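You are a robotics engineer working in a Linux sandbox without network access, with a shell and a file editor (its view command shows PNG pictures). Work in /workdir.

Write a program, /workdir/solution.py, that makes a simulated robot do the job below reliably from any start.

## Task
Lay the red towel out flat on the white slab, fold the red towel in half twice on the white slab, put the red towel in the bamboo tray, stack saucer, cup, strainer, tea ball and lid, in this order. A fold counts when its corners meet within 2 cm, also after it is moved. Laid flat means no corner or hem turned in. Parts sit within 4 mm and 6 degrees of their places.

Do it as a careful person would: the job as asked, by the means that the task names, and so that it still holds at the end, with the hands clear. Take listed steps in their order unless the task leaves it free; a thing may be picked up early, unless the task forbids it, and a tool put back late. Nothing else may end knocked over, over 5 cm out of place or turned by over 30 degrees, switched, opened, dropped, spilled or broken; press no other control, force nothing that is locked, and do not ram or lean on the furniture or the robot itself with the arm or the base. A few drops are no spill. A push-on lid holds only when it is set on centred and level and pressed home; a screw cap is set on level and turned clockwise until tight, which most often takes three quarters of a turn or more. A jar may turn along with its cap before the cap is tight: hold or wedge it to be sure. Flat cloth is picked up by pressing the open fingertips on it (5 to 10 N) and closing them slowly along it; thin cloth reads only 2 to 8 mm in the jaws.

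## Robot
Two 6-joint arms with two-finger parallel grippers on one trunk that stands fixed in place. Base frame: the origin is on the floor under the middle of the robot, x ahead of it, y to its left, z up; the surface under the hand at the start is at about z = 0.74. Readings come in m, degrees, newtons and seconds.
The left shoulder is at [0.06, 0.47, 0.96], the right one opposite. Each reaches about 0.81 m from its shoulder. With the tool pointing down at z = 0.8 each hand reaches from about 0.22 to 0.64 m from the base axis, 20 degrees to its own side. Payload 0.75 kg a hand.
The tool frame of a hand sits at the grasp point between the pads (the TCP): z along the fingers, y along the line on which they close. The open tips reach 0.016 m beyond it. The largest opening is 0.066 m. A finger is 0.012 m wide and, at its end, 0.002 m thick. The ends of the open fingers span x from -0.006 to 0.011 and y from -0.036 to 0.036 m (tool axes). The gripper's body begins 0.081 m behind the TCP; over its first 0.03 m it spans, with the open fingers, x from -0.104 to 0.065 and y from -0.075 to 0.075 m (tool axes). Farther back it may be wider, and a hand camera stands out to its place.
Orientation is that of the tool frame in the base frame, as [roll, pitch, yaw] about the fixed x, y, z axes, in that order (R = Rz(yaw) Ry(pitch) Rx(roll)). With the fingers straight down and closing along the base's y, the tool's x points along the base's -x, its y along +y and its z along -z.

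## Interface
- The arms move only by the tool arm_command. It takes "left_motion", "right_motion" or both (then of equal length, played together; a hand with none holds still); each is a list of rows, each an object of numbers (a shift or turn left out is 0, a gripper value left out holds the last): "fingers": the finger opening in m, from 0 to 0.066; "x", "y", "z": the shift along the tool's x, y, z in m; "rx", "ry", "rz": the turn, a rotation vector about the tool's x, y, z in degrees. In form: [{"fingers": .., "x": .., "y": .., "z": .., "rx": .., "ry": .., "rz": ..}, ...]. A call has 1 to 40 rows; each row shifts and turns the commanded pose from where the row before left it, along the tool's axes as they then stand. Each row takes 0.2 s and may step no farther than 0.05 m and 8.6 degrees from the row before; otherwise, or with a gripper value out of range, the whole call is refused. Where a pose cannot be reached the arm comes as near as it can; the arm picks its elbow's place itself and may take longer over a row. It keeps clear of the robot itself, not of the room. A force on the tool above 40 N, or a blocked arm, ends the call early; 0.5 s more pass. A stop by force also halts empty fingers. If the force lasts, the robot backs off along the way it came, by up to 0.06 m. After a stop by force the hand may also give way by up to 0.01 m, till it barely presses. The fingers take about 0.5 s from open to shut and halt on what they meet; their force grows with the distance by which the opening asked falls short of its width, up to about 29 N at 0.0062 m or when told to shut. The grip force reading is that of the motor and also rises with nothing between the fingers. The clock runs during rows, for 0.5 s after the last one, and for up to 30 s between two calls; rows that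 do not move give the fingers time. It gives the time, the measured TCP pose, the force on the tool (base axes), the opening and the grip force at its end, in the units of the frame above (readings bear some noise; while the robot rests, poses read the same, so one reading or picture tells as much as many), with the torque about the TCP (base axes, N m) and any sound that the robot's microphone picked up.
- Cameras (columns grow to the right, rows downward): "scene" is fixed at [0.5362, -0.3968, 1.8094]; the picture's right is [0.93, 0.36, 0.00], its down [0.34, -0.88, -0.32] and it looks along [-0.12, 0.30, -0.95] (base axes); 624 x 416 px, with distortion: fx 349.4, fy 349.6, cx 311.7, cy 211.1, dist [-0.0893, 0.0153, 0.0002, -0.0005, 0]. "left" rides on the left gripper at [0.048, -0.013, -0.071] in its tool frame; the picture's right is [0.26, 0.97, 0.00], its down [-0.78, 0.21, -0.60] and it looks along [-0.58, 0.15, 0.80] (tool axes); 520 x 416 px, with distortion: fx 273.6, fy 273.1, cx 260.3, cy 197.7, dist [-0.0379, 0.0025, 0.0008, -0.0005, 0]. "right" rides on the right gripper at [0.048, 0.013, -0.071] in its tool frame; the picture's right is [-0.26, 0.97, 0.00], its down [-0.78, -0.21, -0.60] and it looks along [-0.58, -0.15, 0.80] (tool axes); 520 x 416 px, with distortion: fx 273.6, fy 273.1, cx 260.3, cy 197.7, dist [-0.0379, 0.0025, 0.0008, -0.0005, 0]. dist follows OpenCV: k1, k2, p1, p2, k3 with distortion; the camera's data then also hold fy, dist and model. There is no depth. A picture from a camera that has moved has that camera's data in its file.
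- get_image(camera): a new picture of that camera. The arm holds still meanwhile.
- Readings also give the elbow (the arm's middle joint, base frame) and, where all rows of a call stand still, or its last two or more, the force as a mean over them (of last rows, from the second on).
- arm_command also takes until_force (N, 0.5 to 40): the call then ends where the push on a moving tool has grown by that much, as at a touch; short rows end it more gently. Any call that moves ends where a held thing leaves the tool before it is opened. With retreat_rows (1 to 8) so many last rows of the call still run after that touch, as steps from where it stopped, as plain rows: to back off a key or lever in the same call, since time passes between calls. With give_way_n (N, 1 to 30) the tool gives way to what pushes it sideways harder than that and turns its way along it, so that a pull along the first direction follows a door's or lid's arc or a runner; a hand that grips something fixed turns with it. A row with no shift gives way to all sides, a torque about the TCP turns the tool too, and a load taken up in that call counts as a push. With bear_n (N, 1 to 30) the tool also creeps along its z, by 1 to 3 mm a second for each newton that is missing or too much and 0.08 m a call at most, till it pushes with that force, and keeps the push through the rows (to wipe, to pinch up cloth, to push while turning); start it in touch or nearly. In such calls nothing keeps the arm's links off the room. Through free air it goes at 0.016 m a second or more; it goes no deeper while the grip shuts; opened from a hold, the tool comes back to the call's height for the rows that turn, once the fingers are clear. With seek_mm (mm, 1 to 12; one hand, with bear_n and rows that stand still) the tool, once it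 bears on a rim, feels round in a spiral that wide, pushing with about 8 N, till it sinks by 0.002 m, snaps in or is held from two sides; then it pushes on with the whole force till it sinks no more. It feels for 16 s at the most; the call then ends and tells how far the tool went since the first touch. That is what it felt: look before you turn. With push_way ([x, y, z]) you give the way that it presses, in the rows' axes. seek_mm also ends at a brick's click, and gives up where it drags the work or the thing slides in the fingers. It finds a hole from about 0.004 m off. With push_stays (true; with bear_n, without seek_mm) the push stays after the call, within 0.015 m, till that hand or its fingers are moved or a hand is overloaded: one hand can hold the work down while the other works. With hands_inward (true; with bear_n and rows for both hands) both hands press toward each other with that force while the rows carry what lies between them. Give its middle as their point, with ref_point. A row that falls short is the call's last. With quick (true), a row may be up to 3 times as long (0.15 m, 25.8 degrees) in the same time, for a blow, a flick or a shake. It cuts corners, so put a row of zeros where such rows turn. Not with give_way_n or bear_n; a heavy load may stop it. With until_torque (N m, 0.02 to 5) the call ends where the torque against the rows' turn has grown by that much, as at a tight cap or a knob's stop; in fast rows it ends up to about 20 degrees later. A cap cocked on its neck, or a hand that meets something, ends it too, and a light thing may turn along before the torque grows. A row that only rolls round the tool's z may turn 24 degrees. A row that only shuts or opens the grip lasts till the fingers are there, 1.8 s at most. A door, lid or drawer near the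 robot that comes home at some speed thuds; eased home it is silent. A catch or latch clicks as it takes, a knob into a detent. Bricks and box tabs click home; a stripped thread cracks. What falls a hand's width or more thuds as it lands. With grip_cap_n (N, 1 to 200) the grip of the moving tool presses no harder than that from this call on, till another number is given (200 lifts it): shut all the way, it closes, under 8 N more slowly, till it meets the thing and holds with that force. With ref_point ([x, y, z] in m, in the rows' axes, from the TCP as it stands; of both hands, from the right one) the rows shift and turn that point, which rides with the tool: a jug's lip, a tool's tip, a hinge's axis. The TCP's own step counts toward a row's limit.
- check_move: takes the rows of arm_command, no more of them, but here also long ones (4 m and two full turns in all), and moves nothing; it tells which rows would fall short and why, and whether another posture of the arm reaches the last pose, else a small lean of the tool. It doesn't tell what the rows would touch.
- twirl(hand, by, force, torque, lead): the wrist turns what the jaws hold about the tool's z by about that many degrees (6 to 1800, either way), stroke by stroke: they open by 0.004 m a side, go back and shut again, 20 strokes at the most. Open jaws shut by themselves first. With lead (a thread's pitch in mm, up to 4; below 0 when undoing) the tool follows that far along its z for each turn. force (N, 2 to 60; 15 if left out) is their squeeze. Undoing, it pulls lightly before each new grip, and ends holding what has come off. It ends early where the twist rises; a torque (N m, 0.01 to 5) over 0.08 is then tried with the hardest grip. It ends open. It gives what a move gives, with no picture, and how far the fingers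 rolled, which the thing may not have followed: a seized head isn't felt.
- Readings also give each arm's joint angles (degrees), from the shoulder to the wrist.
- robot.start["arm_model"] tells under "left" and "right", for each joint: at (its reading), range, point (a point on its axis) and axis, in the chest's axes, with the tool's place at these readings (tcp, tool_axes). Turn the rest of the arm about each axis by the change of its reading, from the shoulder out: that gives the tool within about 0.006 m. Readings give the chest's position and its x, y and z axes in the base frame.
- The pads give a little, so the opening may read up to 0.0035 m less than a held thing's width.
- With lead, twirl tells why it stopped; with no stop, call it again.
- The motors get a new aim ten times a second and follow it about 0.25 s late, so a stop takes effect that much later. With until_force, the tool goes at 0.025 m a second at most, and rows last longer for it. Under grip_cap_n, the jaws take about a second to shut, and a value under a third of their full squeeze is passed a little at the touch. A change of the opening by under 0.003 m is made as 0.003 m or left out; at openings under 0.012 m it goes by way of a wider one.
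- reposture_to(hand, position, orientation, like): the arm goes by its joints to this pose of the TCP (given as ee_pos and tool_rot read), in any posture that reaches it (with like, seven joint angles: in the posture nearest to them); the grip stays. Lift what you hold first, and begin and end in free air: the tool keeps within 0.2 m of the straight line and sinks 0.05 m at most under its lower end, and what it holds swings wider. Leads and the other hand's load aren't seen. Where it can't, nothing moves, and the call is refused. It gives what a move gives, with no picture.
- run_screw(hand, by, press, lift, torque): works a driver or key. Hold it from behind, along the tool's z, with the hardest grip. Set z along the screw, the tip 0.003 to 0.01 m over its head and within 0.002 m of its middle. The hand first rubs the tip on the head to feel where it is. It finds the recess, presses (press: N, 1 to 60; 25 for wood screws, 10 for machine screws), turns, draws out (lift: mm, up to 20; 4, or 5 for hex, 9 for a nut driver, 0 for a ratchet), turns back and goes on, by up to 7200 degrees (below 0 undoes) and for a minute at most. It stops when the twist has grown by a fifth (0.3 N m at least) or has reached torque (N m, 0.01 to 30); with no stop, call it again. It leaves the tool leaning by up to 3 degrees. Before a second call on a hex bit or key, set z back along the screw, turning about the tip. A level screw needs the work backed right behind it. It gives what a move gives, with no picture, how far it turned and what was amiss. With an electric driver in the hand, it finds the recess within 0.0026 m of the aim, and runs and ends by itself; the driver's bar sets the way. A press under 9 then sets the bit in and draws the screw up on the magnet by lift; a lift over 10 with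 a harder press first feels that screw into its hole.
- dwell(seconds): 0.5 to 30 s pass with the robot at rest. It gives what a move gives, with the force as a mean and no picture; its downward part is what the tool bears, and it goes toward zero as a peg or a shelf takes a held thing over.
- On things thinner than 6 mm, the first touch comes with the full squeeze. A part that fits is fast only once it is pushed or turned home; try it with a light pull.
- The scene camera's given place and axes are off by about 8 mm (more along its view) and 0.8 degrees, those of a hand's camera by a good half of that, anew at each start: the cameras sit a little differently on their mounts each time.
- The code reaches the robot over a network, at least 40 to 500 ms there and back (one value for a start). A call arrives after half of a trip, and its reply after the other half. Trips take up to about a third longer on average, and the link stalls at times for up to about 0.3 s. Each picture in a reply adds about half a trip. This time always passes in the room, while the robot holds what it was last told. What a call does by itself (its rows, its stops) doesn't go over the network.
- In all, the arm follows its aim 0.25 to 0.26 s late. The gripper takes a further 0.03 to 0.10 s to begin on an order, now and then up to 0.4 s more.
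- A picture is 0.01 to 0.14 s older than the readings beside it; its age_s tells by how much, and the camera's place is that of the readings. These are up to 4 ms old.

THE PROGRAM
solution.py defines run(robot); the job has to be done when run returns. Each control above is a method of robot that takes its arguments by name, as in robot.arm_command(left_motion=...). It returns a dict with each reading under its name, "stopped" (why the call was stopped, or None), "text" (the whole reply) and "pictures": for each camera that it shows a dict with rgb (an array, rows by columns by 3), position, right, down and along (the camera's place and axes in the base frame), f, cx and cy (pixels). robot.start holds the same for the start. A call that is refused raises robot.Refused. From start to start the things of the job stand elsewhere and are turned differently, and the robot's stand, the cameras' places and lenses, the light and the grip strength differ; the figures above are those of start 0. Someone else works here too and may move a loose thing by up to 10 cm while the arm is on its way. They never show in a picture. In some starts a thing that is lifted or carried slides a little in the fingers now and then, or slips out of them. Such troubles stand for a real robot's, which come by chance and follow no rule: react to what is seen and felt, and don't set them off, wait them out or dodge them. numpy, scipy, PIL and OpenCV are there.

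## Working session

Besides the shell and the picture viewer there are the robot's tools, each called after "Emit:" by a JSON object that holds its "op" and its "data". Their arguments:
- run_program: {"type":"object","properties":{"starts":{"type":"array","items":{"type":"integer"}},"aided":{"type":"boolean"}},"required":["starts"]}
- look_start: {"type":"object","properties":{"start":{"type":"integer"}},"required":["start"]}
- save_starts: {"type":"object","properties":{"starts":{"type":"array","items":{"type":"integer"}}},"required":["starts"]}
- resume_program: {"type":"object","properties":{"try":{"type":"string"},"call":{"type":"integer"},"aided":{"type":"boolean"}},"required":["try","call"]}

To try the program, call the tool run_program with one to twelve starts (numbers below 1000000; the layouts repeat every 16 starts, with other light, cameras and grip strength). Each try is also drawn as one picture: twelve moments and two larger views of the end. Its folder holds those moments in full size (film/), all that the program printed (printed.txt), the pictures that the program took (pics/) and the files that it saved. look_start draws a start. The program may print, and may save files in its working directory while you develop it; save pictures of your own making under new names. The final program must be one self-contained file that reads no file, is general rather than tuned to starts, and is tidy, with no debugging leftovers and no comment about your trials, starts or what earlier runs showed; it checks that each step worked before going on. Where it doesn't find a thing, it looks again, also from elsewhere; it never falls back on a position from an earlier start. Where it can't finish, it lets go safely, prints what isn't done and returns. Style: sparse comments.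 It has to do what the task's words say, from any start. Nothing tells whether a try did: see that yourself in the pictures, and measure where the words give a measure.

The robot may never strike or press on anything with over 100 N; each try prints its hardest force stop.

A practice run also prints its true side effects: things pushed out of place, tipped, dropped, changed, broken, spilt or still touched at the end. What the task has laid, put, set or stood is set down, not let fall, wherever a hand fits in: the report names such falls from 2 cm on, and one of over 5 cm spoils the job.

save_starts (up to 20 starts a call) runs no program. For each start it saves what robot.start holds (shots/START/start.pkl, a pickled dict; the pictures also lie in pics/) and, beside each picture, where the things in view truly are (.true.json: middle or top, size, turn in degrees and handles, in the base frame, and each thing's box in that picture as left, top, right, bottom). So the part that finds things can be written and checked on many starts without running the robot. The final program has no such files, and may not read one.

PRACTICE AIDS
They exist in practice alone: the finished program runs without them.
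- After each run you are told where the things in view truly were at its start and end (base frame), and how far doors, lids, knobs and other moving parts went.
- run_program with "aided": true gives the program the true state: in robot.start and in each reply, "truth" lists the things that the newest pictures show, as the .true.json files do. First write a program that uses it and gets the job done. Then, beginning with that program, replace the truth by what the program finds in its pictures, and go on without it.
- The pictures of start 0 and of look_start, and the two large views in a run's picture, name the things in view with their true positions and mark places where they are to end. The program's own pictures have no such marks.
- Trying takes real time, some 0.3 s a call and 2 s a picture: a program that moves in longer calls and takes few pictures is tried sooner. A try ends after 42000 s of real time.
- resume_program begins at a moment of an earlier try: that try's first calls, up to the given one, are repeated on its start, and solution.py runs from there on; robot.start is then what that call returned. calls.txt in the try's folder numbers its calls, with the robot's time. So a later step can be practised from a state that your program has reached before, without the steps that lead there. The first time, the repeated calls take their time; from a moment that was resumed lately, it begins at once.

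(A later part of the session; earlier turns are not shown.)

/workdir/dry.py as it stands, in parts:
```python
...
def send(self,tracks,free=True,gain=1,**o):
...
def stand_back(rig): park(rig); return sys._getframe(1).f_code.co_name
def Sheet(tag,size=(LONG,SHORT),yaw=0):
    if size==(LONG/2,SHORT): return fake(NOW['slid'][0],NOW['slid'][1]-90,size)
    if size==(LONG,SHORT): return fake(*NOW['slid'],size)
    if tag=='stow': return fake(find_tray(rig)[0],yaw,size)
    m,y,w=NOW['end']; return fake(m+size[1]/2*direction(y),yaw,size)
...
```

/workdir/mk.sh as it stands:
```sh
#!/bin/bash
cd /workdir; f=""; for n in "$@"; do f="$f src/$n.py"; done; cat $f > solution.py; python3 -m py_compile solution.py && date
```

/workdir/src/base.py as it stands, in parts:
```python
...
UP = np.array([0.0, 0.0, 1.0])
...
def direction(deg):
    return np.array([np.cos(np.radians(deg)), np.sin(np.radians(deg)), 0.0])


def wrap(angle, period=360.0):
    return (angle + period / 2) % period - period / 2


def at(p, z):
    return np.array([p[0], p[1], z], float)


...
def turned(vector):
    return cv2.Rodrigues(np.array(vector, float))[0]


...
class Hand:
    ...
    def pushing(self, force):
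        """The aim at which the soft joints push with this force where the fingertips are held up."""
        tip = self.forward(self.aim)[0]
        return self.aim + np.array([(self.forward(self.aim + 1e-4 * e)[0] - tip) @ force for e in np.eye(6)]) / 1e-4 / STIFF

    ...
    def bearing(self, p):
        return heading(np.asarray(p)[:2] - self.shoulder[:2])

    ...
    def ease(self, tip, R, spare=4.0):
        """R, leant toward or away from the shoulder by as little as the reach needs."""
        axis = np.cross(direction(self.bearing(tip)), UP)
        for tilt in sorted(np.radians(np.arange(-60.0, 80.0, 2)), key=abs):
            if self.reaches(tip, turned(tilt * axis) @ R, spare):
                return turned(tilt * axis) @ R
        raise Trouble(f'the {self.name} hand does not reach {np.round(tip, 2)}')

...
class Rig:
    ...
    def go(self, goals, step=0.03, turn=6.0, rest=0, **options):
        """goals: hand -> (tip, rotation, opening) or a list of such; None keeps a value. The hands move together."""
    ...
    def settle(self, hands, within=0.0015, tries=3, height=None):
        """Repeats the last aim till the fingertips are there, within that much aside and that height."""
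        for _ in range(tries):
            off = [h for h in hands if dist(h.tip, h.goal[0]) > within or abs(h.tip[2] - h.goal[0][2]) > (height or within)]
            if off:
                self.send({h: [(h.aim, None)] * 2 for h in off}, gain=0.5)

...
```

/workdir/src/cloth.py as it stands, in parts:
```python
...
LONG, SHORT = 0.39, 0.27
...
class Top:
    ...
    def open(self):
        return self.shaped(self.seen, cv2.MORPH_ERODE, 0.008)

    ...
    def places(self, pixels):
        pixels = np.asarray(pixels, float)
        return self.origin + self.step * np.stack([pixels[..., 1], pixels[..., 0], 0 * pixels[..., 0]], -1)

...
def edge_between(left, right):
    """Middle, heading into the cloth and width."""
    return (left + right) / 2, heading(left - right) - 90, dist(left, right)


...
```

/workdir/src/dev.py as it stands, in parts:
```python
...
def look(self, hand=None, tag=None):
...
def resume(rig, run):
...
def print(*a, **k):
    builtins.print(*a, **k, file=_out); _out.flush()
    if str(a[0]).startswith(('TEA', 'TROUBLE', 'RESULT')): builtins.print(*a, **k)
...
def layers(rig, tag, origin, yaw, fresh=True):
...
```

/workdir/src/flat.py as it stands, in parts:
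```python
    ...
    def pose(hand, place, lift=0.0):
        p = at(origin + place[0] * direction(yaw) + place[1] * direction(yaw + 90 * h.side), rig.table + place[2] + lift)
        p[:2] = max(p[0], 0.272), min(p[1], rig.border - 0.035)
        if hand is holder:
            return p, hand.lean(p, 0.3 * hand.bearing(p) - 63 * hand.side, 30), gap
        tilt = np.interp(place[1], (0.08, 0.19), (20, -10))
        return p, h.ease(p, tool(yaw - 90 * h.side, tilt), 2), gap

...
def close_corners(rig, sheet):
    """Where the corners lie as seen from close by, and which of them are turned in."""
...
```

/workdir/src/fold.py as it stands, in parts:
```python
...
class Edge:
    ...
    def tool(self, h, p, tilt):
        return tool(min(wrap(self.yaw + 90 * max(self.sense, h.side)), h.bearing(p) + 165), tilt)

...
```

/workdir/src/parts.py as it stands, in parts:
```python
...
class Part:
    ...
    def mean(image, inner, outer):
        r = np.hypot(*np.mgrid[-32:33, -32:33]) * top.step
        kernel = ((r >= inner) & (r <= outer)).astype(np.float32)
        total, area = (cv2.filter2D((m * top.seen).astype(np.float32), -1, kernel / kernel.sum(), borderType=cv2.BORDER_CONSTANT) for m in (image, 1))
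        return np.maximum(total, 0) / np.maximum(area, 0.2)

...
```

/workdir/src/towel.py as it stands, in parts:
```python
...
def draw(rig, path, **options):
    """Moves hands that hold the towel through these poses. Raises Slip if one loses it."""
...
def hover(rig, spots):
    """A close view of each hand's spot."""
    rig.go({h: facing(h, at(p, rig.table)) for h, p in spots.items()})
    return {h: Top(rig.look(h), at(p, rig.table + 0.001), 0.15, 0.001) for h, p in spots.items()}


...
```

```bash
cd /workdir && cat src/fold.py src/e54.py src/dev.py
```

```text
# ---------------------------------------------------------------- folding

V = dict(end1=0.02, shift=0.0, over=0.009, stop=9) #D


class Edge:
    """An edge of the towel, pleated by both hands near its ends.

    middle lies between the hands, and yaw is the heading from there into the cloth: away from the robot for sense 1, toward it for -1."""

    def __init__(self, rig, ends, sense, insets, tilts):
        self.rig, self.sense, self.insets = rig, sense, insets
        self.yaw = heading(ends[0] - ends[1]) - 90 * sense
        rig.go({h: self.above(h, end) for h, end in zip(rig.hands, ends)}, rest=1)
        middle, yaw, self.width = edge_between(*(see_corner(rig, h, end, self.yaw, h.side * sense) for h, end in zip(rig.hands, ends)))
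        if abs(self.width - dist(*ends)) > 0.03:
            raise Slip
        self.yaw, self.apart = yaw + 90 - 90 * sense, self.width - sum(insets)
        self.middle = at(middle, rig.table) + (insets[1] - insets[0]) / 2 * self.left
        self.tilts = {}
        for h, wish in zip(rig.hands, tilts):
            needed = [h.tilt_for(self.spot(h, ahead, 0), self.yaw + 90 * max(sense, h.side), wish) for ahead in (0.01, 0.035)]
            self.tilts[h] = min(max(wish, *(90 if tilt is None else tilt for tilt in needed)), wish + 24)

    @property
    def left(self):
        return direction(self.yaw + 90 * self.sense)

    def spot(self, h, ahead, height):
        return self.middle + ahead * direction(self.yaw) + h.side * self.apart / 2 * self.left + height * UP

    def tool(self, h, p, tilt):
        return tool(min(wrap(self.yaw + 90 * max(self.sense, h.side)), h.bearing(p) + 165), tilt)

    def above(self, h, end):
        inward = min(self.sense, h.side) < 0
        p = at(end + 0.015 * direction(self.yaw) + 0.02 * inward * h.side * self.left, self.rig.table + 0.085)
        return p, h.ease(p, self.tool(h, p, 8 * inward)), OPEN

    def poses(self, ahead, height, roll=0.0):
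        """The jaws stand across the edge, pointing forward by roll or as the reach needs."""
        spots = {h: self.spot(h, ahead, height) for h in self.rig.hands}
        for roll in np.radians(np.arange(roll, 50 if height > 0.025 else roll + 1)):
            poses = {h: (p, turned(roll * direction(self.yaw - 90)) @ self.tool(h, p, self.tilts[h])) for h, p in spots.items()}
            if all(h.reaches(p, R, 3) or abs(wrap(h.bearing(p) - self.yaw)) > 60 for h, (p, R) in poses.items()):
                break
        return {h: (p, h.ease(p, R, 1)) for h, (p, R) in poses.items()}

    def pleat(self, depths, drop):
        """The inner fingertips hold the cloth down this far in while the outer ones, lower by drop, push its edge in along the table."""
        def pose(h, gap, height=0.0):
            return self.poses(depths[h] - gap / 2, height, np.degrees(drop / gap))[h]

        rig, gaps = self.rig, np.linspace(0.043 if self.sense > 0 else 0.05, 0.013, 7)
        rig.go({h: [(*pose(h, gaps[0], height), gaps[0]) for height in (0.05, 0.016)] for h in depths})
        rig.settle(depths, 0.002)
        rig.go({h: pose(h, gaps[0], 0.001) for h in depths}, step=0.005, free=False)
        for _ in range(4):
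            tracks = {h: [] for h in depths}
            for h in depths:
                for gap in gaps:
                    h.aim = h.inverse(*pose(h, gap), h.aim + h.offset) - h.offset
                    tracks[h].append((h.pushing(-3.3 * UP), gap))
            if rig.send(tracks, free=False):
                break
            gaps = gaps[min(np.abs(gaps - h.gap).argmin() for h in depths):]
        for h in depths: print('   pleat', h.name, self.tilts[h], h.gap, ((h.tip - pose(h, 0.013)[0]) @ np.array([direction(self.yaw), self.left, UP]).T * 1000).round(1), h.force); rig.look(h) #D
        for _ in range(3):
            if rig.go({h: [(*pose(h, 0.01), 0)] * 2 for h in depths}, free=False):
                break
        layers(rig, 'taken', self.middle, self.yaw) #D

    def take(self, depth, thickness):
        rig = self.rig
        self.pleat({h: depth for h in rig.hands}, thickness)
        for h in rig.hands:
            for drop in (thickness + 0.0015, thickness - 0.001):
                if not holds(h):
                    spot = self.spot(h, 0, 0)
                    rig.go({h: [self.poses(depth, 0.03)[h], (*self.poses(0.01, 0.07)[h], OPEN)]}, rest=1)
                    self.pleat({h: depth + see_edge(rig, h, spot, self.yaw)}, drop)
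            if not holds(h):
                raise Slip
        if self.sense > 0:
            self.widen(*(h.side * (h.tip - self.middle) @ self.left - self.apart / 2 for h in rig.hands))

    def widen(self, left, right):
        self.insets, self.apart = (self.insets[0] - left, self.insets[1] - right), self.apart + left + right
        self.middle = self.middle + (left - right) / 2 * self.left

    def lead(self, path, step):
        """Along a path of (way ahead of middle, height, roll)."""
        draw(self.rig, [self.poses(*point) for point in path], step=step, rest=1)

    def swing(self, middle, yaw, height, step):
        """Takes the hands to this middle and heading."""
        start, first, path = at((self.rig.left.goal[0] + self.rig.right.goal[0]) / 2, middle[2]), self.yaw, []
        for share in np.linspace(0, 1, 9)[1:]:
            self.middle, self.yaw = start + share * (middle - start), first + min(1.3 * share, 1) * (yaw - first)
            path.append(self.poses(0, height))
        draw(self.rig, path, step=step, rest=2, free=False)

    def land(self, corner, yaw):
        """Drags the hanging end to about this left corner, and lays the cloth away from there. Gives that end's corners."""
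        ends = [corner, corner + self.width * direction(yaw - 90)]
        tail = edge_between(*ends)[0]
        for _ in range(3):
            self.swing(tail - 0.055 * direction(yaw), yaw, 0.4, 0.02)
            self.middle = tail
            layers(self.rig, 'hang', tail, yaw) #D
            self.lead([(-0.05, 0.37), (0, 0.355), (0.07, 0.343), (0.115, 0.31), (0.15, 0.262), (0.175, 0.19)], 0.016)
            seen = see_end(self.rig, (None, *self.rig.hands), ends, 0.05)
            layers(self.rig, 'land', tail, yaw, False) #D
            if seen and abs(edge_between(*seen)[1] - yaw) < 11:
                return seen
            self.lead([(0.12, 0.3), (0.05, 0.4)], 0.025)
        raise Slip

    def bring_back(self, ends):
        """Moves the edge back over the end that has landed."""
        for leg in [(0.155, 0.14), (0.11, 0.095), (0.07, 0.06)], [(0.045, 0.035)], [(V['end1'], 0.016)]:
            middle, self.yaw, _ = edge_between(*ends)
            self.middle = middle + ((self.insets[1] - self.insets[0]) / 2 - V['shift']) * self.left
            self.lead(leg, 0.014)
            if leg[-1][1] > 0.02:
                ends = see_end(self.rig, self.rig.hands, ends, 0.02) or ends
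            layers(self.rig, 'over %.0f' % self.yaw, self.middle, self.yaw, leg[-1][1] < 0.02) #D

    def move_jaws(self, start, path, rest=0, roll=0):
        """Along a path of (way ahead of start, height, gap)."""
        goals = {h: [(*self.poses(start + ahead, height, roll)[h], gap) for ahead, height, gap in path] for h in self.rig.hands}
        self.rig.go(goals, step=0.008, rest=rest, free=False)
        layers(self.rig, 'jaws', self.middle, self.yaw) #D


def see_end(rig, cameras, ends, reach):
    middle, _, width = edge_between(*ends)
    seen = fit_end([Top(rig.look(h), middle + 0.002 * UP, width / 2 + reach + 0.015, 0.001) for h in cameras], ends, reach)
    print('   end seen', seen and [(((p - e) * 1000).round()[:2].tolist(), from_corner(rig, p)) for p, e in zip(seen, ends)]) #D
    return seen


def first_fold(rig, sheet):
    """Hangs the towel up by a short edge, lays its other end down, and brings the held edge back onto that."""
    for _ in range(3):
        shift = np.minimum([0.278, 0.06, 0] - at(sheet.corners[1], 0), 0)
        if np.linalg.norm(shift) > 0.018:
            sheet = pull(rig, sheet, shift)
    edge = Edge(rig, sheet.corners[:2], 1, (0.022, 0.022), (0, 6))
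    edge.take(0.033, 0.001)
    edge.apart += np.clip(SHORT - edge.width, 0, 0.012) + 0.003
    edge.width = SHORT - 0.003
    edge.lead([(0.036, 0.025), (0.05, 0.09), (0.065, 0.2)], 0.02)
    edge.tilts = {rig.left: 0, rig.right: 6}
    edge.lead([(0.075, 0.4)], 0.02)
    edge.bring_back(edge.land(at([max(rig.slab[0] - 0.19, 0.29), min(0.07, rig.border - 0.1)], rig.table), 14.0))
    edge.move_jaws(V['end1'], [(0, 0.01, None)])
    edge.move_jaws(V['end1'], [(-0.005, 0.01, 0.012), (-0.015, 0.01, 0.032)], 2)
    edge.move_jaws(V['end1'], [(-0.028, 0.018, 0.04), (-0.028, 0.045, 0.04)])
    edge.move_jaws(0, [(0.01, 0.05, 0), (0.024, 0.04, 0), (0.022, 0.02, 0), (0.017, 0.002, 0), (0.01, 0.002, 0)], 1)
    edge.move_jaws(0, [(0.01, 0.06, 0)])
    sheet = Sheet(stand_back(rig), (SHORT, LONG / 2), edge.yaw)
    layers(rig, 'FOLD1', edge.middle, edge.yaw, False) #D
    if abs(sheet.share - 1.03) > 0.1 or np.abs(sheet.lack).max() > 0.025:
        raise Slip
    return sheet


def second_fold(rig, sheet):
    """Turns the first fold to the left, and brings the far side over onto the near one."""
    goal, roll = at([nearest_x(rig) * 0.3 + 0.32, min(-0.01, rig.border - 0.19)], rig.table), -40
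    slide(rig, (at(sheet.corners.mean(0), rig.table), sheet.yaw), (goal, 90.0), {h: (0.06 * h.side, 0.09 * h.side) for h in rig.hands})
    sheet = Sheet(stand_back(rig), (LONG / 2, SHORT))
    layers(rig, 'spun', goal, sheet.yaw + 180, False); peek(rig, sheet, 'half') #D
    edge = Edge(rig, sheet.corners[[0, 3]], -1, (0.017, 0.023), (26, 20))
    edge.take(0.04, 0.002)
    edge.yaw = (edge.yaw + sheet.yaw + 180) / 2
    edge.widen(0.005, 0)
    edge.tilts = {h: 24 - 80 * h.side * edge.middle[1] for h in rig.hands}
    away = 0.59 - edge.middle[0]
    edge.lead([(0.03, 0.02, -5), (-0.01, 0.033, -18), (-away, 0.035, -26)], 0.012)
    layers(rig, 'drawn', edge.middle, edge.yaw) #D
    ends = [at(p, rig.table) - (away + 0.02) * direction(edge.yaw) for p in sheet.corners[1:3]]
    ends = see_end(rig, (None, *rig.hands), ends, 0.04) or ends
    lip = np.clip(SHORT - 0.004 - away - (edge_between(*ends)[0] - edge.middle) @ direction(edge.yaw), 0.026, 0.045)
    print('   lip', lip, SHORT - 0.004 - away - (edge_between(*ends)[0] - edge.middle) @ direction(edge.yaw)) #D
    for leg in [(-0.21, 0.066, -26), (-0.16, 0.092, -30), (-0.1, 0.086, roll)], [(-0.062, 0.058, roll)], [(-0.012 - lip, 0.029, roll)]:
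        edge.middle = edge.middle + (edge_between(*ends)[0] - edge.middle) @ direction(edge.yaw) * direction(edge.yaw)
        edge.lead(leg, 0.012)
        if leg[-1][1] > 0.03:
            ends = see_end(rig, rig.hands, ends, 0.02) or ends
        layers(rig, 'arc', edge.middle, edge.yaw) #D
    end, up, back = V['over'] - lip, np.sin(np.radians(-roll)) / 2, np.cos(np.radians(roll)) / 2
    edge.move_jaws(end, [(-0.003, 0.02, None), (0, 0.014, None)], 0, roll)
    edge.move_jaws(end, [(-back * gap, 0.014 + up * gap, gap) for gap in (0.012, 0.034)], 4, roll)
    edge.move_jaws(end, [(0.036, 0.014 + up * 0.034, 0.034), (0.036, 0.05, 0.016)], 0, roll)
    edge.move_jaws(end, [(-0.02, 0.045, 0), (-0.018, 0.032, 0), (0.002, 0.016, 0), (0.016, 0.003, 0)], 2, roll)
    edge.move_jaws(end, [(0.014, 0.07, 0)], 0, roll)
    sheet = Sheet(stand_back(rig), (LONG / 2, SHORT / 2), edge.yaw - 180)
    layers(rig, 'FOLD2', edge.middle, edge.yaw, False); peek(rig, sheet, 'packet') #D
    if abs(sheet.share - 1) > 0.2 or np.abs(sheet.lack).max() > 0.035:
        raise Slip
    return sheet


def take_spine(rig, packet):
    """Grips the middle of the second fold: one fingertip stays on the packet and the other comes in low. Gives the place."""
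    h, way = rig.right, direction(packet.yaw)
    middle = at(packet.corners[[0, 3]].mean(0), rig.table)
    rig.go({h: (middle + 0.1 * UP, h.lean(middle + 0.1 * UP, packet.yaw + 90), OPEN)}, rest=1)
    inner = middle + (see_edge(rig, h, middle, packet.yaw, 0.008) - 0.042) * way
    R = h.lean(inner + 0.075 * way, packet.yaw + 90)

    def pose(gap, height=0.0):
        return inner + gap / 2 * way + height * UP, turned(min(0.006 / gap, 0.35) * direction(packet.yaw + 90)) @ R, gap

    rig.go({h: [pose(0.052, 0.06), pose(0.052, 0.03)]})
    rig.settle([h], 0.002)
    rig.go({h: pose(0.052)}, step=0.006, free=False)
    for _ in range(3):
        if rig.go({h: [pose(gap) for gap in np.linspace(max(h.gap, 0.014), 0.014, 7)[1:]] + [(pose(0.008, 0.002)[0], None, 0)] * 2}, free=False):
            break
    rig.look(h); pile(rig, 'spine shut', packet.yaw + 180, False) #D
    if not holds(h):
        raise Slip
    return inner


def stow(rig, packet):
    """Draws the packet by its spine into the tray."""
    h, (centre, yaw) = rig.right, find_tray(rig)
    start, way, back = take_spine(rig, packet), direction(packet.yaw), direction(yaw + 90)
    end = centre - 0.05 * back
    guides = np.array([start + 0.015 * way, start + 0.11 * direction(packet.yaw - 25), end + 0.36 * back + [0.03, 0, 0], end + 0.22 * back])
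    draw(rig, [{h: (guides[0] + 0.03 * UP,)}], step=0.008, free=False)
    path = [(np.array([(1 - u) ** 3, 3 * u * (1 - u) ** 2, 3 * u * u * (1 - u), u ** 3]) @ guides + 0.03 * UP, np.interp(u, (0, 0.7), (packet.yaw + 90, yaw)))
            for u in np.linspace(0, 1, 10)[1:]]
    draw(rig, [{h: carry(h, p, 0, turn)} for p, turn in path], step=0.015, free=False)
    pile(rig, 'dragged', yaw + 90) #D
    path = [end + behind * back + height * UP for behind, height in ((0.17, 0.055), (0.11, 0.055), (0.06, 0.04), (0.02, 0.028), (0, 0.014))]
    draw(rig, [{h: (p, tool(yaw))} for p in path], step=0.01, free=False)
    let_go(rig, [h])
    sheet = Sheet(stand_back(rig), (LONG / 2, SHORT / 2), yaw - 90)
    pile(rig, 'STOWED', yaw + 90, False); peek(rig, sheet, 'intray') #D
    return sheet

def job(rig):
    import traceback
    survey(rig); park(rig)
    home = slide_tray(rig, (np.array([nearest_x(rig) + 0.182, min(-0.47, rig.slab[1] - 0.43), rig.table]), 0.0), 0.02)
    folded = False
    for _ in range(8):
        if rig.last['clock'] > 520: break
        try:
            was, folded = folded, False
            sheet = flatten(rig, was); folded = True
            t = truth(rig, reply=rig.seen); print('FLAT', t and t['lies_open'], t and t['top_z'], rig.last['clock'])
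            stow(rig, second_fold(rig, first_fold(rig, sheet)))
        except Exception as e:
            print('FAILED', repr(e), [l.split(' in ')[-1] + l.split(',')[1][5:] for l in traceback.format_exc().split('\n') if 'File' in l][1:], rig.last['clock']); put_down(rig)

import pickle
np.set_printoptions(precision=4, suppress=True, linewidth=200)
LOG, MOVES = [], []
def truth(rig, name='red towel', reply=None):
    for t in (reply or rig.last).get('truth') or []:
        if t['name'] == name: return t
import sys
_look = Rig.look
def look(self, hand=None, tag=None):
    if tag is None:
        f, names = sys._getframe(1), []
        while f and len(names) < 8:
            if not f.f_code.co_name.startswith('<'): names.append(f.f_code.co_name)
            f = f.f_back
        tag = next(n for n in names if n not in ('overview', 'stand_back', 'hover', 'see_end', 'look_past'))
    else: names = ['']
    v = _look(self, hand); LOG[-1].update(p=v.p, R=v.R, tag=tag, table=self.table)
    if names[0] == 'overview': tell(self, '%s #%d' % (tag, len(LOG) - 1))
    return v
Rig.look = look
def picture(self, cam):
    self.seen = self.robot.get_image(camera=cam); pic = self.seen['pictures'][cam]
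    LOG.append(dict(tag='', cam=cam, pic=dict(pic, rgb=cv2.imencode('.jpg', pic['rgb'], [cv2.IMWRITE_JPEG_QUALITY, 93, cv2.IMWRITE_JPEG_SAMPLING_FACTOR, cv2.IMWRITE_JPEG_SAMPLING_FACTOR_444])[1]), truth=self.seen.get('truth'), q={h.name: h.q.copy() for h in self.hands}, gap={h.name: h.gap for h in self.hands}, off={h.name: h.offset.copy() for h in self.hands}, clock=self.last['clock'], call=len(MOVES)))
    return pic
Rig.picture = picture
_send = Rig.send
def send(self, tracks, **o):
    n = len(next(iter(tracks.values())))
    least = min(space(*(h.balls(*h.forward((tracks[h][k][0] if h in tracks else h.q) + h.offset), (tracks[h][k][1] if h in tracks else None) or h.gap) for h in self.hands)) for k in range(n - 1, -1, -2))
    if least < 0.012: print('!! hands %.0f mm apart' % (least * 1000), self.last['clock'])
    ok = _send(self, tracks, **o)
    MOVES.append({h.name: dict(aim=h.aim.copy(), goal=h.goal[0], order=h.order.copy(), q=h.q.copy(), F=h.force.copy(), gap=h.gap, moved=h in tracks, tip=h.tip) for h in self.hands} | dict(ok=ok, stopped=self.last['stopped'], clock=self.last['clock'], text=self.last['text'], n=len(next(iter(tracks.values()))), o=o))
    if not ok and not o.get('until_force') and 'held thing' not in str(self.last['stopped']): print('!! call not played', self.last['clock'], self.last['stopped'], [l for l in self.last['text'].split('\n') if 'short' in l])
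    return ok
Rig.send = send
def state(rig, tag, h=None):
    s = '%-8s t=%.0f ' % (tag, rig.last['clock'])
    for k in ([h] if h else rig.hands):
        s += '%s %s gap %.4f F %s | ' % (k.name[0], k.tip, k.gap, k.force)
    print(s)
def towel(rig, tag, show=True):
    rig.look(None, tag)
    t = truth(rig, reply=rig.seen)
    if t and show: print('  towel', tag, t['own_corners'], t['lies_open'], t['top_z'], {k: v for k, v in t.items() if k not in ('name', 'centre', 'corners', 'own_corners', 'lies_open', 'top_z', 'box')} or '')
    return t
def save(**extra):
    pickle.dump(dict(pics=LOG, moves=MOVES, **extra), open('log.pkl', 'wb'))

def mine(rig, p):
    s = np.array(truth(rig, 'white slab', rig.start0)['top'])
    return (np.array(p) - s) @ about_z(rig.slab_yaw).T + rig.slab
def corners_now(rig, tag, show=True):
    t = towel(rig, tag, False); c = mine(rig, t['own_corners'])
    if show: print('  towel', tag, (c * 1000).round().astype(int).tolist(), t['lies_open'], t['top_z'])
    return c
def keep(rig):
    return dict(border=rig.border, table=rig.table, slab=rig.slab, slab_yaw=rig.slab_yaw, scene=rig.scene, hands={h.name: (h.offset, h.shift, h.mount, h.fingers) for h in rig.hands},
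                white={h.name if h else 'scene': w for h, w in rig.white.items()})
def resume(rig, run):
    if len(run) == 3:
        import glob
        key = lambda st: np.round(st['pictures']['scene']['position'] if 'scene' in st.get('pictures', {}) else rig.robot.get_image(camera='scene')['pictures']['scene']['position'], 4).tolist()
        me = key({})
        run = next(d.split('/')[-2] for d in glob.glob(f'/workdir/runs/{run}_start*/log.pkl') if key(pickle.load(open(d, 'rb'))['start0']) == me)
    S = pickle.load(open(f'/workdir/runs/{run}/log.pkl', 'rb'))
    rig.start0 = S.get('start0', S['start']); S = S['state']
    rig.table, rig.slab, rig.slab_yaw, rig.scene = S['table'], S['slab'], S['slab_yaw'], S['scene']
    rig.white = {None: S['white']['scene']}; rig.border = S.get('border') or rig.slab[1] + 0.24
    for h in rig.hands:
        h.offset, h.shift, h.mount, h.fingers = S['hands'][h.name]; rig.white[h] = S['white'][h.name]

def run(robot):
    dog = threading.Timer(float(open('/workdir/dog.txt').read()), lambda: (save(start=robot.start, start0=rig.start0, state=keep(rig)), os._exit(3))); dog.daemon = True; dog.start()
    rig = Rig(robot); rig.start0 = robot.start
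    try: job(rig)
    except Trouble as e: print('TROUBLE', e)
    finally: save(start=robot.start, start0=rig.start0, state=keep(rig))

def variant():
    lines = open('/workdir/variant.txt').read().strip().split('\n')
    open('/workdir/variant.txt', 'w').write('\n'.join(lines[1:]) + '\n')
    print('VARIANT', lines[0]); return eval(lines[0])
def spreadof(rig, tag):
    t = towel(rig, tag, False); c = mine(rig, t['own_corners'])
    d = max(dist(a, b) for a in c for b in c)
    print('  %s spread %.0f' % (tag, d * 1000), ((c - at(c.mean(0), rig.table)) * 1000).round().astype(int).tolist(), 'at', c.mean(0)[:2].round(3), t['lies_open'], t['top_z'])
    return c, mine(rig, t['corners'])
def press_open(rig, hands, to=0.064, force=3):
    down = {h: h.aim for h in hands}
    rig.send({h: [(h.pushing(-force * UP), o) for o in np.linspace(0, to, int(to / 0.008) + 1)] for h in hands}, free=False)
    for h in hands: h.aim = down[h]
    rig.go({h: (h.goal[0] + 0.05 * UP,) for h in hands}, step=0.015)
def audit(rig, path, gap=0.01):
    L, R = rig.hands
    print('  audit', [('' if all(h.reaches(*p[h][:2], 1) for h in p) else 'X', round(space(*(h.balls(*p[h][:2], gap) for h in rig.hands)) * 1000),
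          round(min((b[0][:, 2] - b[1])[:14].min() - rig.table for b in (h.balls(*p[h][:2], gap) for h in rig.hands)) * 1000)) for p in path])
    return path
def true_tray(rig):
    rig.look(None, 'tray'); t = truth(rig, 'towel tray', rig.seen)
    return at(mine(rig, t['top']), rig.table), wrap(t['yaw'] + 90 + np.degrees(rig.slab_yaw), 180)
def off_truth(rig, part, foot, axis):
    t = truth(rig, {'saucer': 'green saucer', 'cup': 'green tea cup', 'strainer': 'tea strainer', 'tea ball': 'pressed tea ball', 'lid': 'green cup lid'}[part.name], rig.seen)
    return '' if not t else 'T%s t%d' % (((foot + axis * part.height / 2 - mine(rig, t['centre'])) * 1000).round(1), t['tilt'])
def tea_report(rig):
    T = {t['name']: t for d in LOG for t in d['truth'] or []}
    c = [np.array(T[n]['centre']) for n in ('green saucer', 'green tea cup', 'tea strainer', 'pressed tea ball', 'green cup lid')]
    print('TEA', [('%.1f' % (dist(c[a], c[b]) * 1000), '%.0f' % ((c[a][2] - c[b][2]) * 1000)) for a, b in ((1, 0), (2, 1), (3, 2), (4, 2))], rig.last['clock'])
import builtins, io
_out = open('mine.txt', 'w')
def print(*a, **k):
    builtins.print(*a, **k, file=_out); _out.flush()
    if str(a[0]).startswith(('TEA', 'TROUBLE', 'RESULT')): builtins.print(*a, **k)
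def tell(rig, tag):
    t = truth(rig, reply=rig.seen)
    if t: print('  [%s t=%.0f]' % (tag, rig.last['clock']), ((mine(rig, t['own_corners']) - rig.table * UP) * 1000).round().astype(int).tolist(), 'open', t['lies_open'], 'top', t['top_z'])
    return t

def from_corner(rig, p):
    t = truth(rig, reply=rig.seen)
    if not t: return ''
    d = np.linalg.norm(mine(rig, t['own_corners']) - p, axis=1); return 'T c%d %.0f' % (d.argmin(), d.min() * 1000)
def held_corners(rig):
    if not rig.robot.start.get('truth'): return ''
    rig.look(None, 'taut'); return [from_corner(rig, h.tip) for h in rig.hands]
import threading, os
def layers(rig, tag, origin, yaw, fresh=True):
    if not rig.robot.start.get('truth') and not rig.seen.get('truth'): return
    if fresh: rig.look(None, tag)
    t = truth(rig, reply=rig.seen)
    if not t: return print('  ', tag, 'hidden')
    c = mine(rig, t['own_corners']); A = np.array([direction(yaw), direction(yaw + 90), UP]).T
    f = lambda p: ((p - at(origin, rig.table)) @ A * 1000).round().astype(int).tolist()
    d = lambda a, b: round(np.linalg.norm(c[a] - c[b]) * 1000)
    print(tag, 't=%.0f' % rig.last['clock'], 'pairs', d(0, 1), d(2, 3), 'cross', d(0, 3), d(1, 2), 'all', max(d(a, b) for a in range(4) for b in range(4)), f(c), *(['hands', f(rig.left.tip), f(rig.right.tip), rig.left.gap, rig.right.gap] if fresh else []))
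def close_look(rig, tag, middle, yaw, width):
    spots = {h: at(middle + 0.015 * direction(yaw) + h.side * max(width / 2, 0.1) * direction(yaw + 90), rig.table + 0.09) for h in rig.hands}
    rig.go({h: (h.goal[0], h.ease(h.goal[0], tool(yaw)), OPEN) for h in rig.hands}, turn=7)
    rig.go({h: (p, h.ease(p, tool(yaw)), OPEN) for h, p in spots.items()}, rest=1)
    for h in rig.hands: rig.look(h, tag)
def pile(rig, tag, yaw, fresh=True):
    if not rig.robot.start.get('truth') and not rig.seen.get('truth'): return
    if fresh: rig.look(None, tag)
    t = truth(rig, reply=rig.seen)
    if t:
        c = mine(rig, t['own_corners']); layers(rig, tag, c.mean(0), yaw, False); print('      at', (c.mean(0)[:2] * 1000).round(), 'top', t['top_z'], 'gap', rig.right.gap)
def lowest(rig, h):
    t = truth(rig, reply=rig.seen)
    return t and 'T %.3f' % (h.tip[2] - mine(rig, t['own_corners'])[:, 2].min())
def peek(rig, sheet, tag):
    L, R = rig.hands; c = sheet.corners; inn = lambda p: at(p + 0.015 * unit(c.mean(0) - p), rig.table)
    for spots in {'half': [{L: c[1], R: c[2]}], 'packet': [{L: c[1], R: c[2]}], 'intray': [{R: c[1]}, {R: c[2]}]}[tag]:
        for t in (10, 40)[:1 + (tag != 'half')]:
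            ps = {h: tool(-90 * h.side if tag != 'intray' else 0, t) for h in spots}
            rig.go({h: (inn(p) - (0.1 if t < 20 else 0.06) * ps[h][:, 2] + (0.02 if t < 20 else 0) * ps[h][:, 0], ps[h], OPEN) for h, p in spots.items()}, rest=1)
            for h in spots: rig.look(h, tag)
    if tag != 'half': rig.go({h: (h.tip + 0.08 * UP,) for h in spots}); park(rig, [L])
```

```bash
cd /workdir
grep -n "^FLAT" runs/122_start*/mine.txt; cat callat.py; ls runs | tail -15; df -h . | tail -1; nproc
```

```text
runs/122_start0/mine.txt:42:FLAT 0.97 0.751 249.4
runs/122_start1/mine.txt:47:FLAT 0.98 0.748 229.4
runs/122_start10/mine.txt:44:FLAT 0.98 0.752 373.0
runs/122_start11/mine.txt:35:FLAT 0.98 0.759 217.7
runs/122_start11/mine.txt:195:FLAT 0.96 0.753 939.9
runs/122_start2/mine.txt:93:FLAT 0.96 0.756 501.5
runs/122_start4/mine.txt:54:FLAT 0.96 0.755 237.6
runs/122_start6/mine.txt:84:FLAT 0.99 0.755 415.1
runs/122_start7/mine.txt:75:FLAT 0.97 0.751 465.6
runs/122_start8/mine.txt:35:FLAT 0.99 0.757 235.7
runs/122_start9/mine.txt:62:FLAT 0.99 0.752 318.2
runs/122_start9/mine.txt:174:FLAT 0.98 0.758 746.8
import pickle,sys
# callat.py run:picture ... : the call number before that picture
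for a in sys.argv[1:]:
    r,k=a.split(':');D=pickle.load(open(f'runs/{r}/log.pkl','rb'))
    d=D['pics'][int(k)] if k.lstrip('-').isdigit() else next(d for d in D['pics'] if d['tag']==k)
    L=[l.split() for l in open(f'runs/{r}/calls.txt') if l[0].isdigit()]
    print(a,min((l for l in L if l[3]!='get_image'),key=lambda l:abs(float(l[1])-d['clock'])))
121_start6
121_start7
121_start8
122_start0
122_start1
122_start10
122_start11
122_start2
122_start3
122_start4
122_start5
122_start6
122_start7
122_start8
122_start9
/dev/vda        252G  6.8G   75G   9% /
2
```

```bash
cd /workdir && for s in 0 1 2 3 4 5 6 7 8 9 10 11; do grep -B8 "^FLAT" runs/122_start$s/mine.txt | grep -E "smooth #|pull #|FLAT" | sed "s/^/s$s /"; done; cat zz.py raw.py lib.py dry.py
```

```text
s0   [smooth #35 t=242] [[560, 154, 1], [539, -228, 1], [273, -207, 11], [292, 180, 7]] open 0.97 top 0.751
s0 FLAT 0.97 0.751 249.4
s1   [smooth #38 t=223] [[585, 157, 1], [544, -232, 1], [276, -200, 7], [312, 188, 8]] open 0.98 top 0.748
s1 FLAT 0.98 0.748 229.4
s2   [pull #62 t=502] [[317, -212, 5], [248, 158, 16], [511, 223, 6], [573, -158, 13]] open 0.96 top 0.756
s2 FLAT 0.96 0.756 501.5
s4   [smooth #41 t=231] [[538, -187, 5], [528, 201, 14], [262, 186, 1], [263, -179, 3]] open 0.96 top 0.755
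s4 FLAT 0.96 0.755 237.6
s6   [smooth #59 t=406] [[341, 164, 7], [328, -225, 15], [597, -239, 3], [602, 141, 15]] open 0.99 top 0.755
s6 FLAT 0.99 0.755 415.1
s7   [smooth #47 t=458] [[541, 217, 4], [543, -174, 1], [271, -182, 7], [273, 205, 10]] open 0.97 top 0.751
s7 FLAT 0.97 0.751 465.6
s8   [pull #34 t=236] [[634, 117, 1], [583, -273, 1], [314, -237, 6], [361, 134, 17]] open 0.99 top 0.757
s8 FLAT 0.99 0.757 235.7
s9   [smooth #47 t=311] [[300, 167, 7], [287, -220, 1], [562, -227, 1], [573, 150, 1]] open 0.99 top 0.752
s9 FLAT 0.99 0.752 318.2
s9   [smooth #135 t=740] [[555, 153, 4], [543, -232, 1], [268, -216, 6], [290, 166, 18]] open 0.98 top 0.758
s9 FLAT 0.98 0.758 746.8
s10   [pull #45 t=361] [[304, -312, 1], [266, 74, 1], [529, 116, 1], [573, -275, 4]] open 0.98 top 0.752
s10   [pull #46 t=373] [[304, -324, 1], [265, 63, 1], [529, 105, 1], [573, -286, 4]] open 0.98 top 0.752
s10 FLAT 0.98 0.752 373.0
s11   [pull #34 t=218] [[582, 204, 3], [611, -185, 1], [346, -213, 1], [315, 163, 19]] open 0.98 top 0.759
s11 FLAT 0.98 0.759 217.7
s11   [pull #142 t=933] [[590, -175, 1], [576, 205, 11], [310, 196, 2], [321, -194, 13]] open 0.96 top 0.753
s11 FLAT 0.96 0.753 939.9
exec(open('lib.py').read())
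# zz.py run:i,j ... : big top views centred on the towel
import os
ims=[];lab=[]
for a in sys.argv[1:]:
    r,ks=a.split(':');D=load(r)
    for k in ks.split(','):
        for i in ([int(k)] if k.lstrip('-').isdigit() else [i for i,d in enumerate(D['pics']) if d['tag']==k and d['cam']=='scene']):
            d=D['pics'][i];t=next(t for t in d['truth'] if t['name']=='red towel')
            top=Top(d['v'],at(D['mine'](t['centre']),D['state']['table']+0.001),float(os.environ.get('H',0.23)),float(os.environ.get('ST',0.0011)))
            im=np.ascontiguousarray(np.clip(top.rgb*225,0,255).astype(np.uint8)[...,::-1])
            for c in D['mine'](t['own_corners']): cv2.circle(im,tuple(int(v) for v in top.pixels(c)),3,(0,255,0),1)
            n=len(im);cut=float(os.environ.get('CUT',0.13));ims.append(im[::-1,::-1][int(n*cut):int(n*(1-cut))]);lab.append('%s #%d %s %.2f'%(r[:3]+r[9:].join('s '),i,d['tag'],t['lies_open']))
mont(ims,'v/m.png',int(os.environ.get('C',3)),1,labels=lab)
import pickle,sys,os,cv2
from mont import mont
# raw.py run:tag,tag|i ... : raw pictures
ims=[];lab=[];W=int(os.environ.get('W',380))
for a in sys.argv[1:]:
    r,ks=a.split(':');D=pickle.load(open(f'runs/{r}/log.pkl','rb'))
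    for k in ks.split(','):
        for i in ([int(k)] if k.lstrip('-').isdigit() else [i for i,d in enumerate(D['pics']) if d['tag']==k and d['cam']!='scene']):
            d=D['pics'][i];im=d['pic']['rgb']
            if im.ndim<3: im=cv2.imdecode(im,1)
            im=im[...,::-1] if d['cam']=='scene' else im[::-1,::-1,::-1]
            ims.append(cv2.resize(im,(W,W*4//5),interpolation=cv2.INTER_AREA));lab.append('%s #%d %s'%(r[:3]+r[9:].join('s '),i,d['tag']))
mont(ims,'v/m.png',int(os.environ.get('C',4)),1,labels=lab)
import pickle,json,time,sys
exec(''.join(open(f'src/{n}.py').read() for n in 'base cam calib cloth towel flat tray parts'.split()))
np.set_printoptions(precision=4, suppress=True, linewidth=200)
from mont import mont
def load(run):
    D=pickle.load(open(f'runs/{run}/log.pkl','rb')); S=D['state']
    for d in D['pics']:
        if d['pic']['rgb'].ndim<3: d['pic']['rgb']=cv2.imdecode(d['pic']['rgb'],1)
        if 'p' in d:
            v=View(d['pic']); v.p,v.R=d['p'],d['R']; v.white=S['white'][d['cam']]; v.clear=np.ones(v.rgb.shape[:2],np.uint8); v.hand=d['cam']!='scene'
            if d['cam']!='scene': v.clear[S['hands'][d['cam']][3]]=0
            d['v']=v
    s0=np.array(next(t for t in D['start0']['truth'] if t['name']=='white slab')['top'])
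    D['mine']=lambda p:(np.array(p)-s0)@about_z(S['slab_yaw']).T+S['slab']
    D['T']={t['name']:t for d in D['pics'][::-1] for t in d['truth'] or []}
    return D
import pickle,sys,traceback,types
SRC=list('' if l.endswith('#D') and not l.startswith('V =') else l for n in 'base cam calib cloth towel flat tray fold'.split() for l in open(f'src/{n}.py').read().split('\n')); exec('\n'.join(SRC))
start=pickle.load(open('shots/0/start.pkl','rb'))
W={}; NOW={}
def send(self,tracks,free=True,gain=1,**o):
    st=[f for f in traceback.extract_stack() if f.name not in('send','go','draw','<module>','lead','settle','move_jaws','<lambda>')]
    key=NOW['case']+' '+'/'.join(f.name for f in st[-2:])+' '+SRC[st[-1].lineno-1].strip()[:44]*(st[-1].filename=='<string>') if st else ''; w=W.setdefault(key,[1,99,1,1,0])
    for steps in zip(*tracks.values()):
        for h,(q,g) in zip(tracks,steps):
            h.q=h.aim=h.order=h.slack=q
            if g is not None: h.gap=max(g,0.002)
        B=[h.balls(*h.pose,h.gap) for h in self.hands]
        w[0]=min(w[0],space(*B)); w[1]=min([w[1]]+[np.degrees(min((h.q-LOW).min(),(HIGH-h.q).min())) for h in tracks])
        for c,r in B:
            w[2]=min(w[2],(np.hypot(np.maximum(c[:,0]-0.185,0),np.maximum(c[:,2]-0.833,0))-r).min()); w[3]=min(w[3],(c[:,2]-r)[np.r_[:14,22]].min()-0.74)
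        w[4]=max([w[4]]+[np.degrees(np.arccos(min(-h.pose[1][2,2],1))) for h in tracks])
    return True
Rig.send=send; Hand.pushing=lambda s,f:s.aim
Rig.fingers=lambda s,hs,o,**k:[setattr(h,'gap',o) for h in hs]
Rig.look=lambda *a:None
def fake(c,yaw,size=(LONG,SHORT),waist=(0,0)):
    k=np.array([at(c,0.74)+a*size[1]/2*direction(yaw)+b*size[0]/2*direction(yaw+90) for a,b in((1,1),(-1,1),(-1,-1),(1,-1))])
    return types.SimpleNamespace(corners=k,yaw=yaw,share=1,lack=np.zeros(4),waist=waist,lines=[((a+b)/2,unit(b-a)) for a,b in zip(k,np.roll(k,-1,0))])
see_corner=lambda rig,h,guess,*a:guess
def see_end(rig,c,ends,r): NOW['end']=edge_between(*ends); return ends
see_edge=lambda *a:0.0
hang_length=(lambda f:lambda rig,h:(rig.go({other(rig,h): carry(other(rig,h), [0.36, 0.4 * -h.side, rig.table + 0.24], 35, 100 * h.side)}),NOW['len'])[1])(0)
_slide=slide
def slide(rig,a,b,s): NOW['slid']=b; _slide(rig,a,b,s)
def stand_back(rig): park(rig); return sys._getframe(1).f_code.co_name
def Sheet(tag,size=(LONG,SHORT),yaw=0):
    if size==(LONG/2,SHORT): return fake(NOW['slid'][0],NOW['slid'][1]-90,size)
    if size==(LONG,SHORT): return fake(*NOW['slid'],size)
    if tag=='stow': return fake(find_tray(rig)[0],yaw,size)
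    m,y,w=NOW['end']; return fake(m+size[1]/2*direction(y),yaw,size)
Top=lambda *a:None
find_corners=lambda t:[]
end_of=lambda rig,top,way:(NOW['guess'],-way)
_te=take_end
def take_end(rig,h,g,w): NOW['guess']=g; _te(rig,h,g,w)
find_tray=lambda rig:(np.array([nearest_x(rig) + 0.182, min(-0.47, rig.slab[1] - 0.43), rig.table]), 0.0)
for sx,sy,b in ((0.448,-0.02,0.24),(0.448,0.03,0.145),(0.448,0.08,0.2),(0.498,-0.07,0.23),(0.498,0.03,0.24)):
    rig=Rig(types.SimpleNamespace(start=start)); rig.slab=np.array([sx,sy,0.74]); rig.border=sy+b; NOW['case']=''; park(rig); W.clear(); print('==',sx,sy,b)
    c=np.array([near_hem(rig)+0.135,lane(rig),0.74]); s=fake(c,0); L,R=rig.hands
    def held(h): pinch(rig,{h:straddling(rig,h,c-[0.1,0,0],direction(0))}); return h
    def diag(h,l): NOW['len']=l; NOW['guess']=c-[0.05,0,0]; take_diagonal(rig,held(h))
    def lay(): [setattr(h,'gap',0.002) for h in rig.hands]; lay_out(rig)
    cases={'fold':lambda:stow(rig,second_fold(rig,first_fold(rig,s)))}
    if sys.argv[1:]:
        cases={**{'hem%d%s'%(k,'L'*(w>0)):lambda k=k,w=w:sweep_hem(rig,fake(c,0,waist=(w,0)),k,0.002) for k in range(4) for w in (0,0.06)},
          'sideL':lambda:sweep_side(rig,s,L,0.002),'sideR':lambda:sweep_side(rig,s,R,0.002),'turn':lambda:turn_over(rig,s),'close':lambda:close_corners(rig,s),
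          'square':lambda:square_up(rig,fake(c,20),0,0),'diagL':lambda:diag(L,0.44),'diagR':lambda:diag(R,0.33),'lay':lay,
          **{'pull%d'%a:lambda a=a:pull(rig,fake(c-0.04*direction(a),0),0.04*direction(a)) for a in range(0,360,45)}}
    for NOW['case'],f in cases.items():
        try: f()
        except (Trouble,Slip): print(NOW['case'],traceback.format_exc()[-300:])
        rig.go({h:(at(h.tip,max(h.tip[2],0.88)),None,OPEN) for h in rig.hands}); park(rig)
    for k,w in W.items():
        if w[0]<0.012 or w[1]<0.3 or w[2]<0.012 or w[3]<0.02 or w[4]>66: print('  %-75s apart %.0f joint %.1f stand %.0f low %.0f tilt %.0f'%(k,w[0]*1e3,w[1],w[2]*1e3,w[3]*1e3,w[4]))
```

```bash
cd /workdir && cat > src/ridge.py <<'E'


class Ridge:
    """A line of the towel that the hands pinch up, each this far to the left of the middle as seen along the heading yaw."""

    def __init__(self, rig, middle, yaw, places, tilts):
        self.rig, self.middle, self.yaw, self.places, self.tilts = rig, at(middle, rig.table), yaw, places, tilts

    def poses(self, ahead, height, roll=0.0):
        """The fingers point back by roll."""
        poses = {}
        for h, left in self.places.items():
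            p = self.middle + ahead * direction(self.yaw) + left * direction(self.yaw + 90) + height * UP
            facing = min((self.yaw + 90, self.yaw - 90), key=lambda a: abs(wrap(a - h.bearing(p))))
            poses[h] = p, h.ease(p, turned(np.radians(roll) * direction(self.yaw + 90)) @ tool(facing, self.tilts[h]), 2)
        return poses

    def pinch(self, hands, width, force, floor=0.0):
        rig = self.rig
        rig.go({h: [(*self.poses(0, 0.05)[h], width), self.poses(0, 0.014 + floor)[h]] for h in hands})
        rig.settle(hands, 0.0015)
        rig.go({h: self.poses(0, floor)[h] for h in hands}, step=0.005, free=False)
        for h in hands: print('   down', h.name, ((h.tip - self.poses(0, 0)[h][0]) * 1000).round(1), 'tilt %.0f' % np.degrees(np.arccos(-h.pose[1][2, 2]))) #D
        down = {h: h.aim for h in hands}
        for _ in range(3):
            rows = int(max(h.gap for h in hands) / 0.009) + 1
            if rig.send({h: [(h.pushing(-force * UP), w) for w in [None, *np.linspace(h.gap, 0.016, rows + 1)[1:]]] for h in hands}, free=False):
                break
        for h in hands: rig.look(h, 'half shut') #D
        for _ in range(3):
            if rig.send({h: [(down[h], 0)] * 2 for h in hands}, free=False):
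                break
        for h in hands: print('   shut', h.name, ((h.tip - self.poses(0, 0)[h][0]) * 1000).round(1), h.gap); rig.look(h, 'shut') #D

    def lead(self, path, step):
        draw(self.rig, [self.poses(*point) for point in path], step=step, rest=1)

    def show(self, tag, hands=True): #D
        layers(self.rig, tag, self.middle, self.yaw) #D
        for h in (self.places if hands is True else hands): self.rig.look(h, tag) #D

    def release(self, ahead, height, roll):
        up, on = np.sin(np.radians(roll)), np.cos(np.radians(roll))
        path = [(ahead - on * gap / 2 + up * out, height + up * gap / 2 + rise, gap) for gap, out, rise in ((0.012, 0, 0), (0.03, 0, 0), (0.03, 0.03, 0.002), (0.03, 0.06, 0.01), (0.03, 0.07, 0.06))]
        self.rig.go({h: [(*self.poses(a, z, roll)[h], gap) for a, z, gap in path] for h in self.places}, step=0.01, free=False)
E
cat > src/e55.py <<'E'

def job(rig):
    resume(rig, '122')
    sheet = Sheet(stand_back(rig))
    points, _ = close_corners(rig, sheet)
    middle, yaw, _ = edge_between(points[:2].mean(0), points[2:].mean(0))
    r = Ridge(rig, middle, yaw + 180, {rig.left: -0.11, rig.right: 0.11}, {h: 14 for h in rig.hands})
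    layers(rig, 'flat', r.middle, r.yaw)
    r.pinch(rig.hands, 0.06, 3.0)
    r.lead([(-0.008, 0.025), (-0.035, 0.065), (-0.07, 0.098), (-0.1, 0.115), (-0.11, 0.14)], 0.014)
    r.middle, r.yaw = at([0.55, -0.03], rig.table), 180.0
    r.lead([(-0.02, 0.14)], 0.014)
    r.show('hang')
    r.lead([(-0.02, 0.11), (0.03, 0.098), (0.08, 0.088)], 0.012)
    r.show('touch')
    r.lead([(0.125, 0.065, 12), (0.16, 0.04, 26)], 0.012)
    r.show('low')
    r.lead([(0.185, 0.015, 36), (0.19, 0.006, 38)], 0.012)
    r.show('down')
    r.release(0.19, 0.006, 38)
    sheet = Sheet(stand_back(rig), (LONG, SHORT / 2))
    layers(rig, 'FOLD1', r.middle, r.yaw, False)
    c = sheet.corners
    for k in ((0, 3), (1, 2)):
        hover(rig, {rig.left: c[k[0]], rig.right: c[k[1]]})
E
./mk.sh base cam calib cloth dev towel flat tray fold ridge e55; python3 - <<'E'
import pickle
for s,t in ((1,229.4),(11,217.7),(8,235.7),(0,249.4),(4,237.6)):
    L=[l.split() for l in open(f'/workdir/runs/122_start{s}/calls.txt') if l[0].isdigit()]
    print(s,min((l for l in L if l[3]!='get_image'),key=lambda l:abs(float(l[1])-t)))
E
```

```text
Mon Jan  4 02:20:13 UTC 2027
1 ['130', '229.4', 's', 'arm_command']
11 ['120', '217.7', 's', 'arm_command']
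8 ['121', '235.7', 's', 'arm_command']
0 ['133', '249.4', 's', 'arm_command']
4 ['135', '237.6', 's', 'arm_command']
```

Emit:
{"op": "resume_program", "data": {"try": "122_start1", "call": 130, "aided": true}}

```text
start 1: the program ran to its end; ended at 283 s after 48 calls; force stops 0; side effects: towel tray was pushed out of place; picture: runs/123_start1/film.png
truly, at the start (base frame, m): red towel middle [0.51, 0.071, 0.762], its own corners [[0.546, 0.179, 0.742], [0.462, 0.063, 0.741], [0.536, -0.044, 0.741], [0.604, 0.169, 0.741]], 24% lying open; white slab top [0.448, -0.02, 0.74], turned -90.0 degrees; towel tray top [0.408, -0.339, 0.746], turned -89.0 degrees; green saucer middle [0.306, 0.364, 0.757], turned -4.0 degrees; green tea cup middle [0.402, 0.37, 0.783], turned -92.0 degrees; tea strainer middle [0.427, 0.254, 0.771], turned -108.0 degrees; pressed tea ball middle [0.512, 0.271, 0.762], turned -94.0 degrees; green cup lid middle [0.548, 0.386, 0.766], turned 112.0 degrees; tea board middle [0.402, 0.323, 0.747], turned -92.0 degrees; bamboo tray middle [0.408, -0.339, 0.751], turned -89.0 degrees
truly, at the end (base frame, m): red towel middle [0.428, -0.036, 0.742], its own corners [[0.494, 0.158, 0.743], [0.492, -0.228, 0.741], [0.489, -0.233, 0.741], [0.469, 0.138, 0.741]], 51% lying open; white slab top [0.448, -0.02, 0.74], turned -90.0 degrees; towel tray top [0.427, -0.476, 0.746], turned -90.0 degrees; green saucer middle [0.306, 0.364, 0.757], turned -4.0 degrees; green tea cup middle [0.402, 0.37, 0.783], turned -92.0 degrees; tea strainer middle [0.427, 0.254, 0.771], turned -108.0 degrees; pressed tea ball middle [0.512, 0.271, 0.762], turned -94.0 degrees; green cup lid middle [0.548, 0.386, 0.766], turned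 112.0 degrees; tea board middle [0.402, 0.323, 0.747], turned -92.0 degrees; bamboo tray middle [0.427, -0.476, 0.751], turned -90.0 degrees
```

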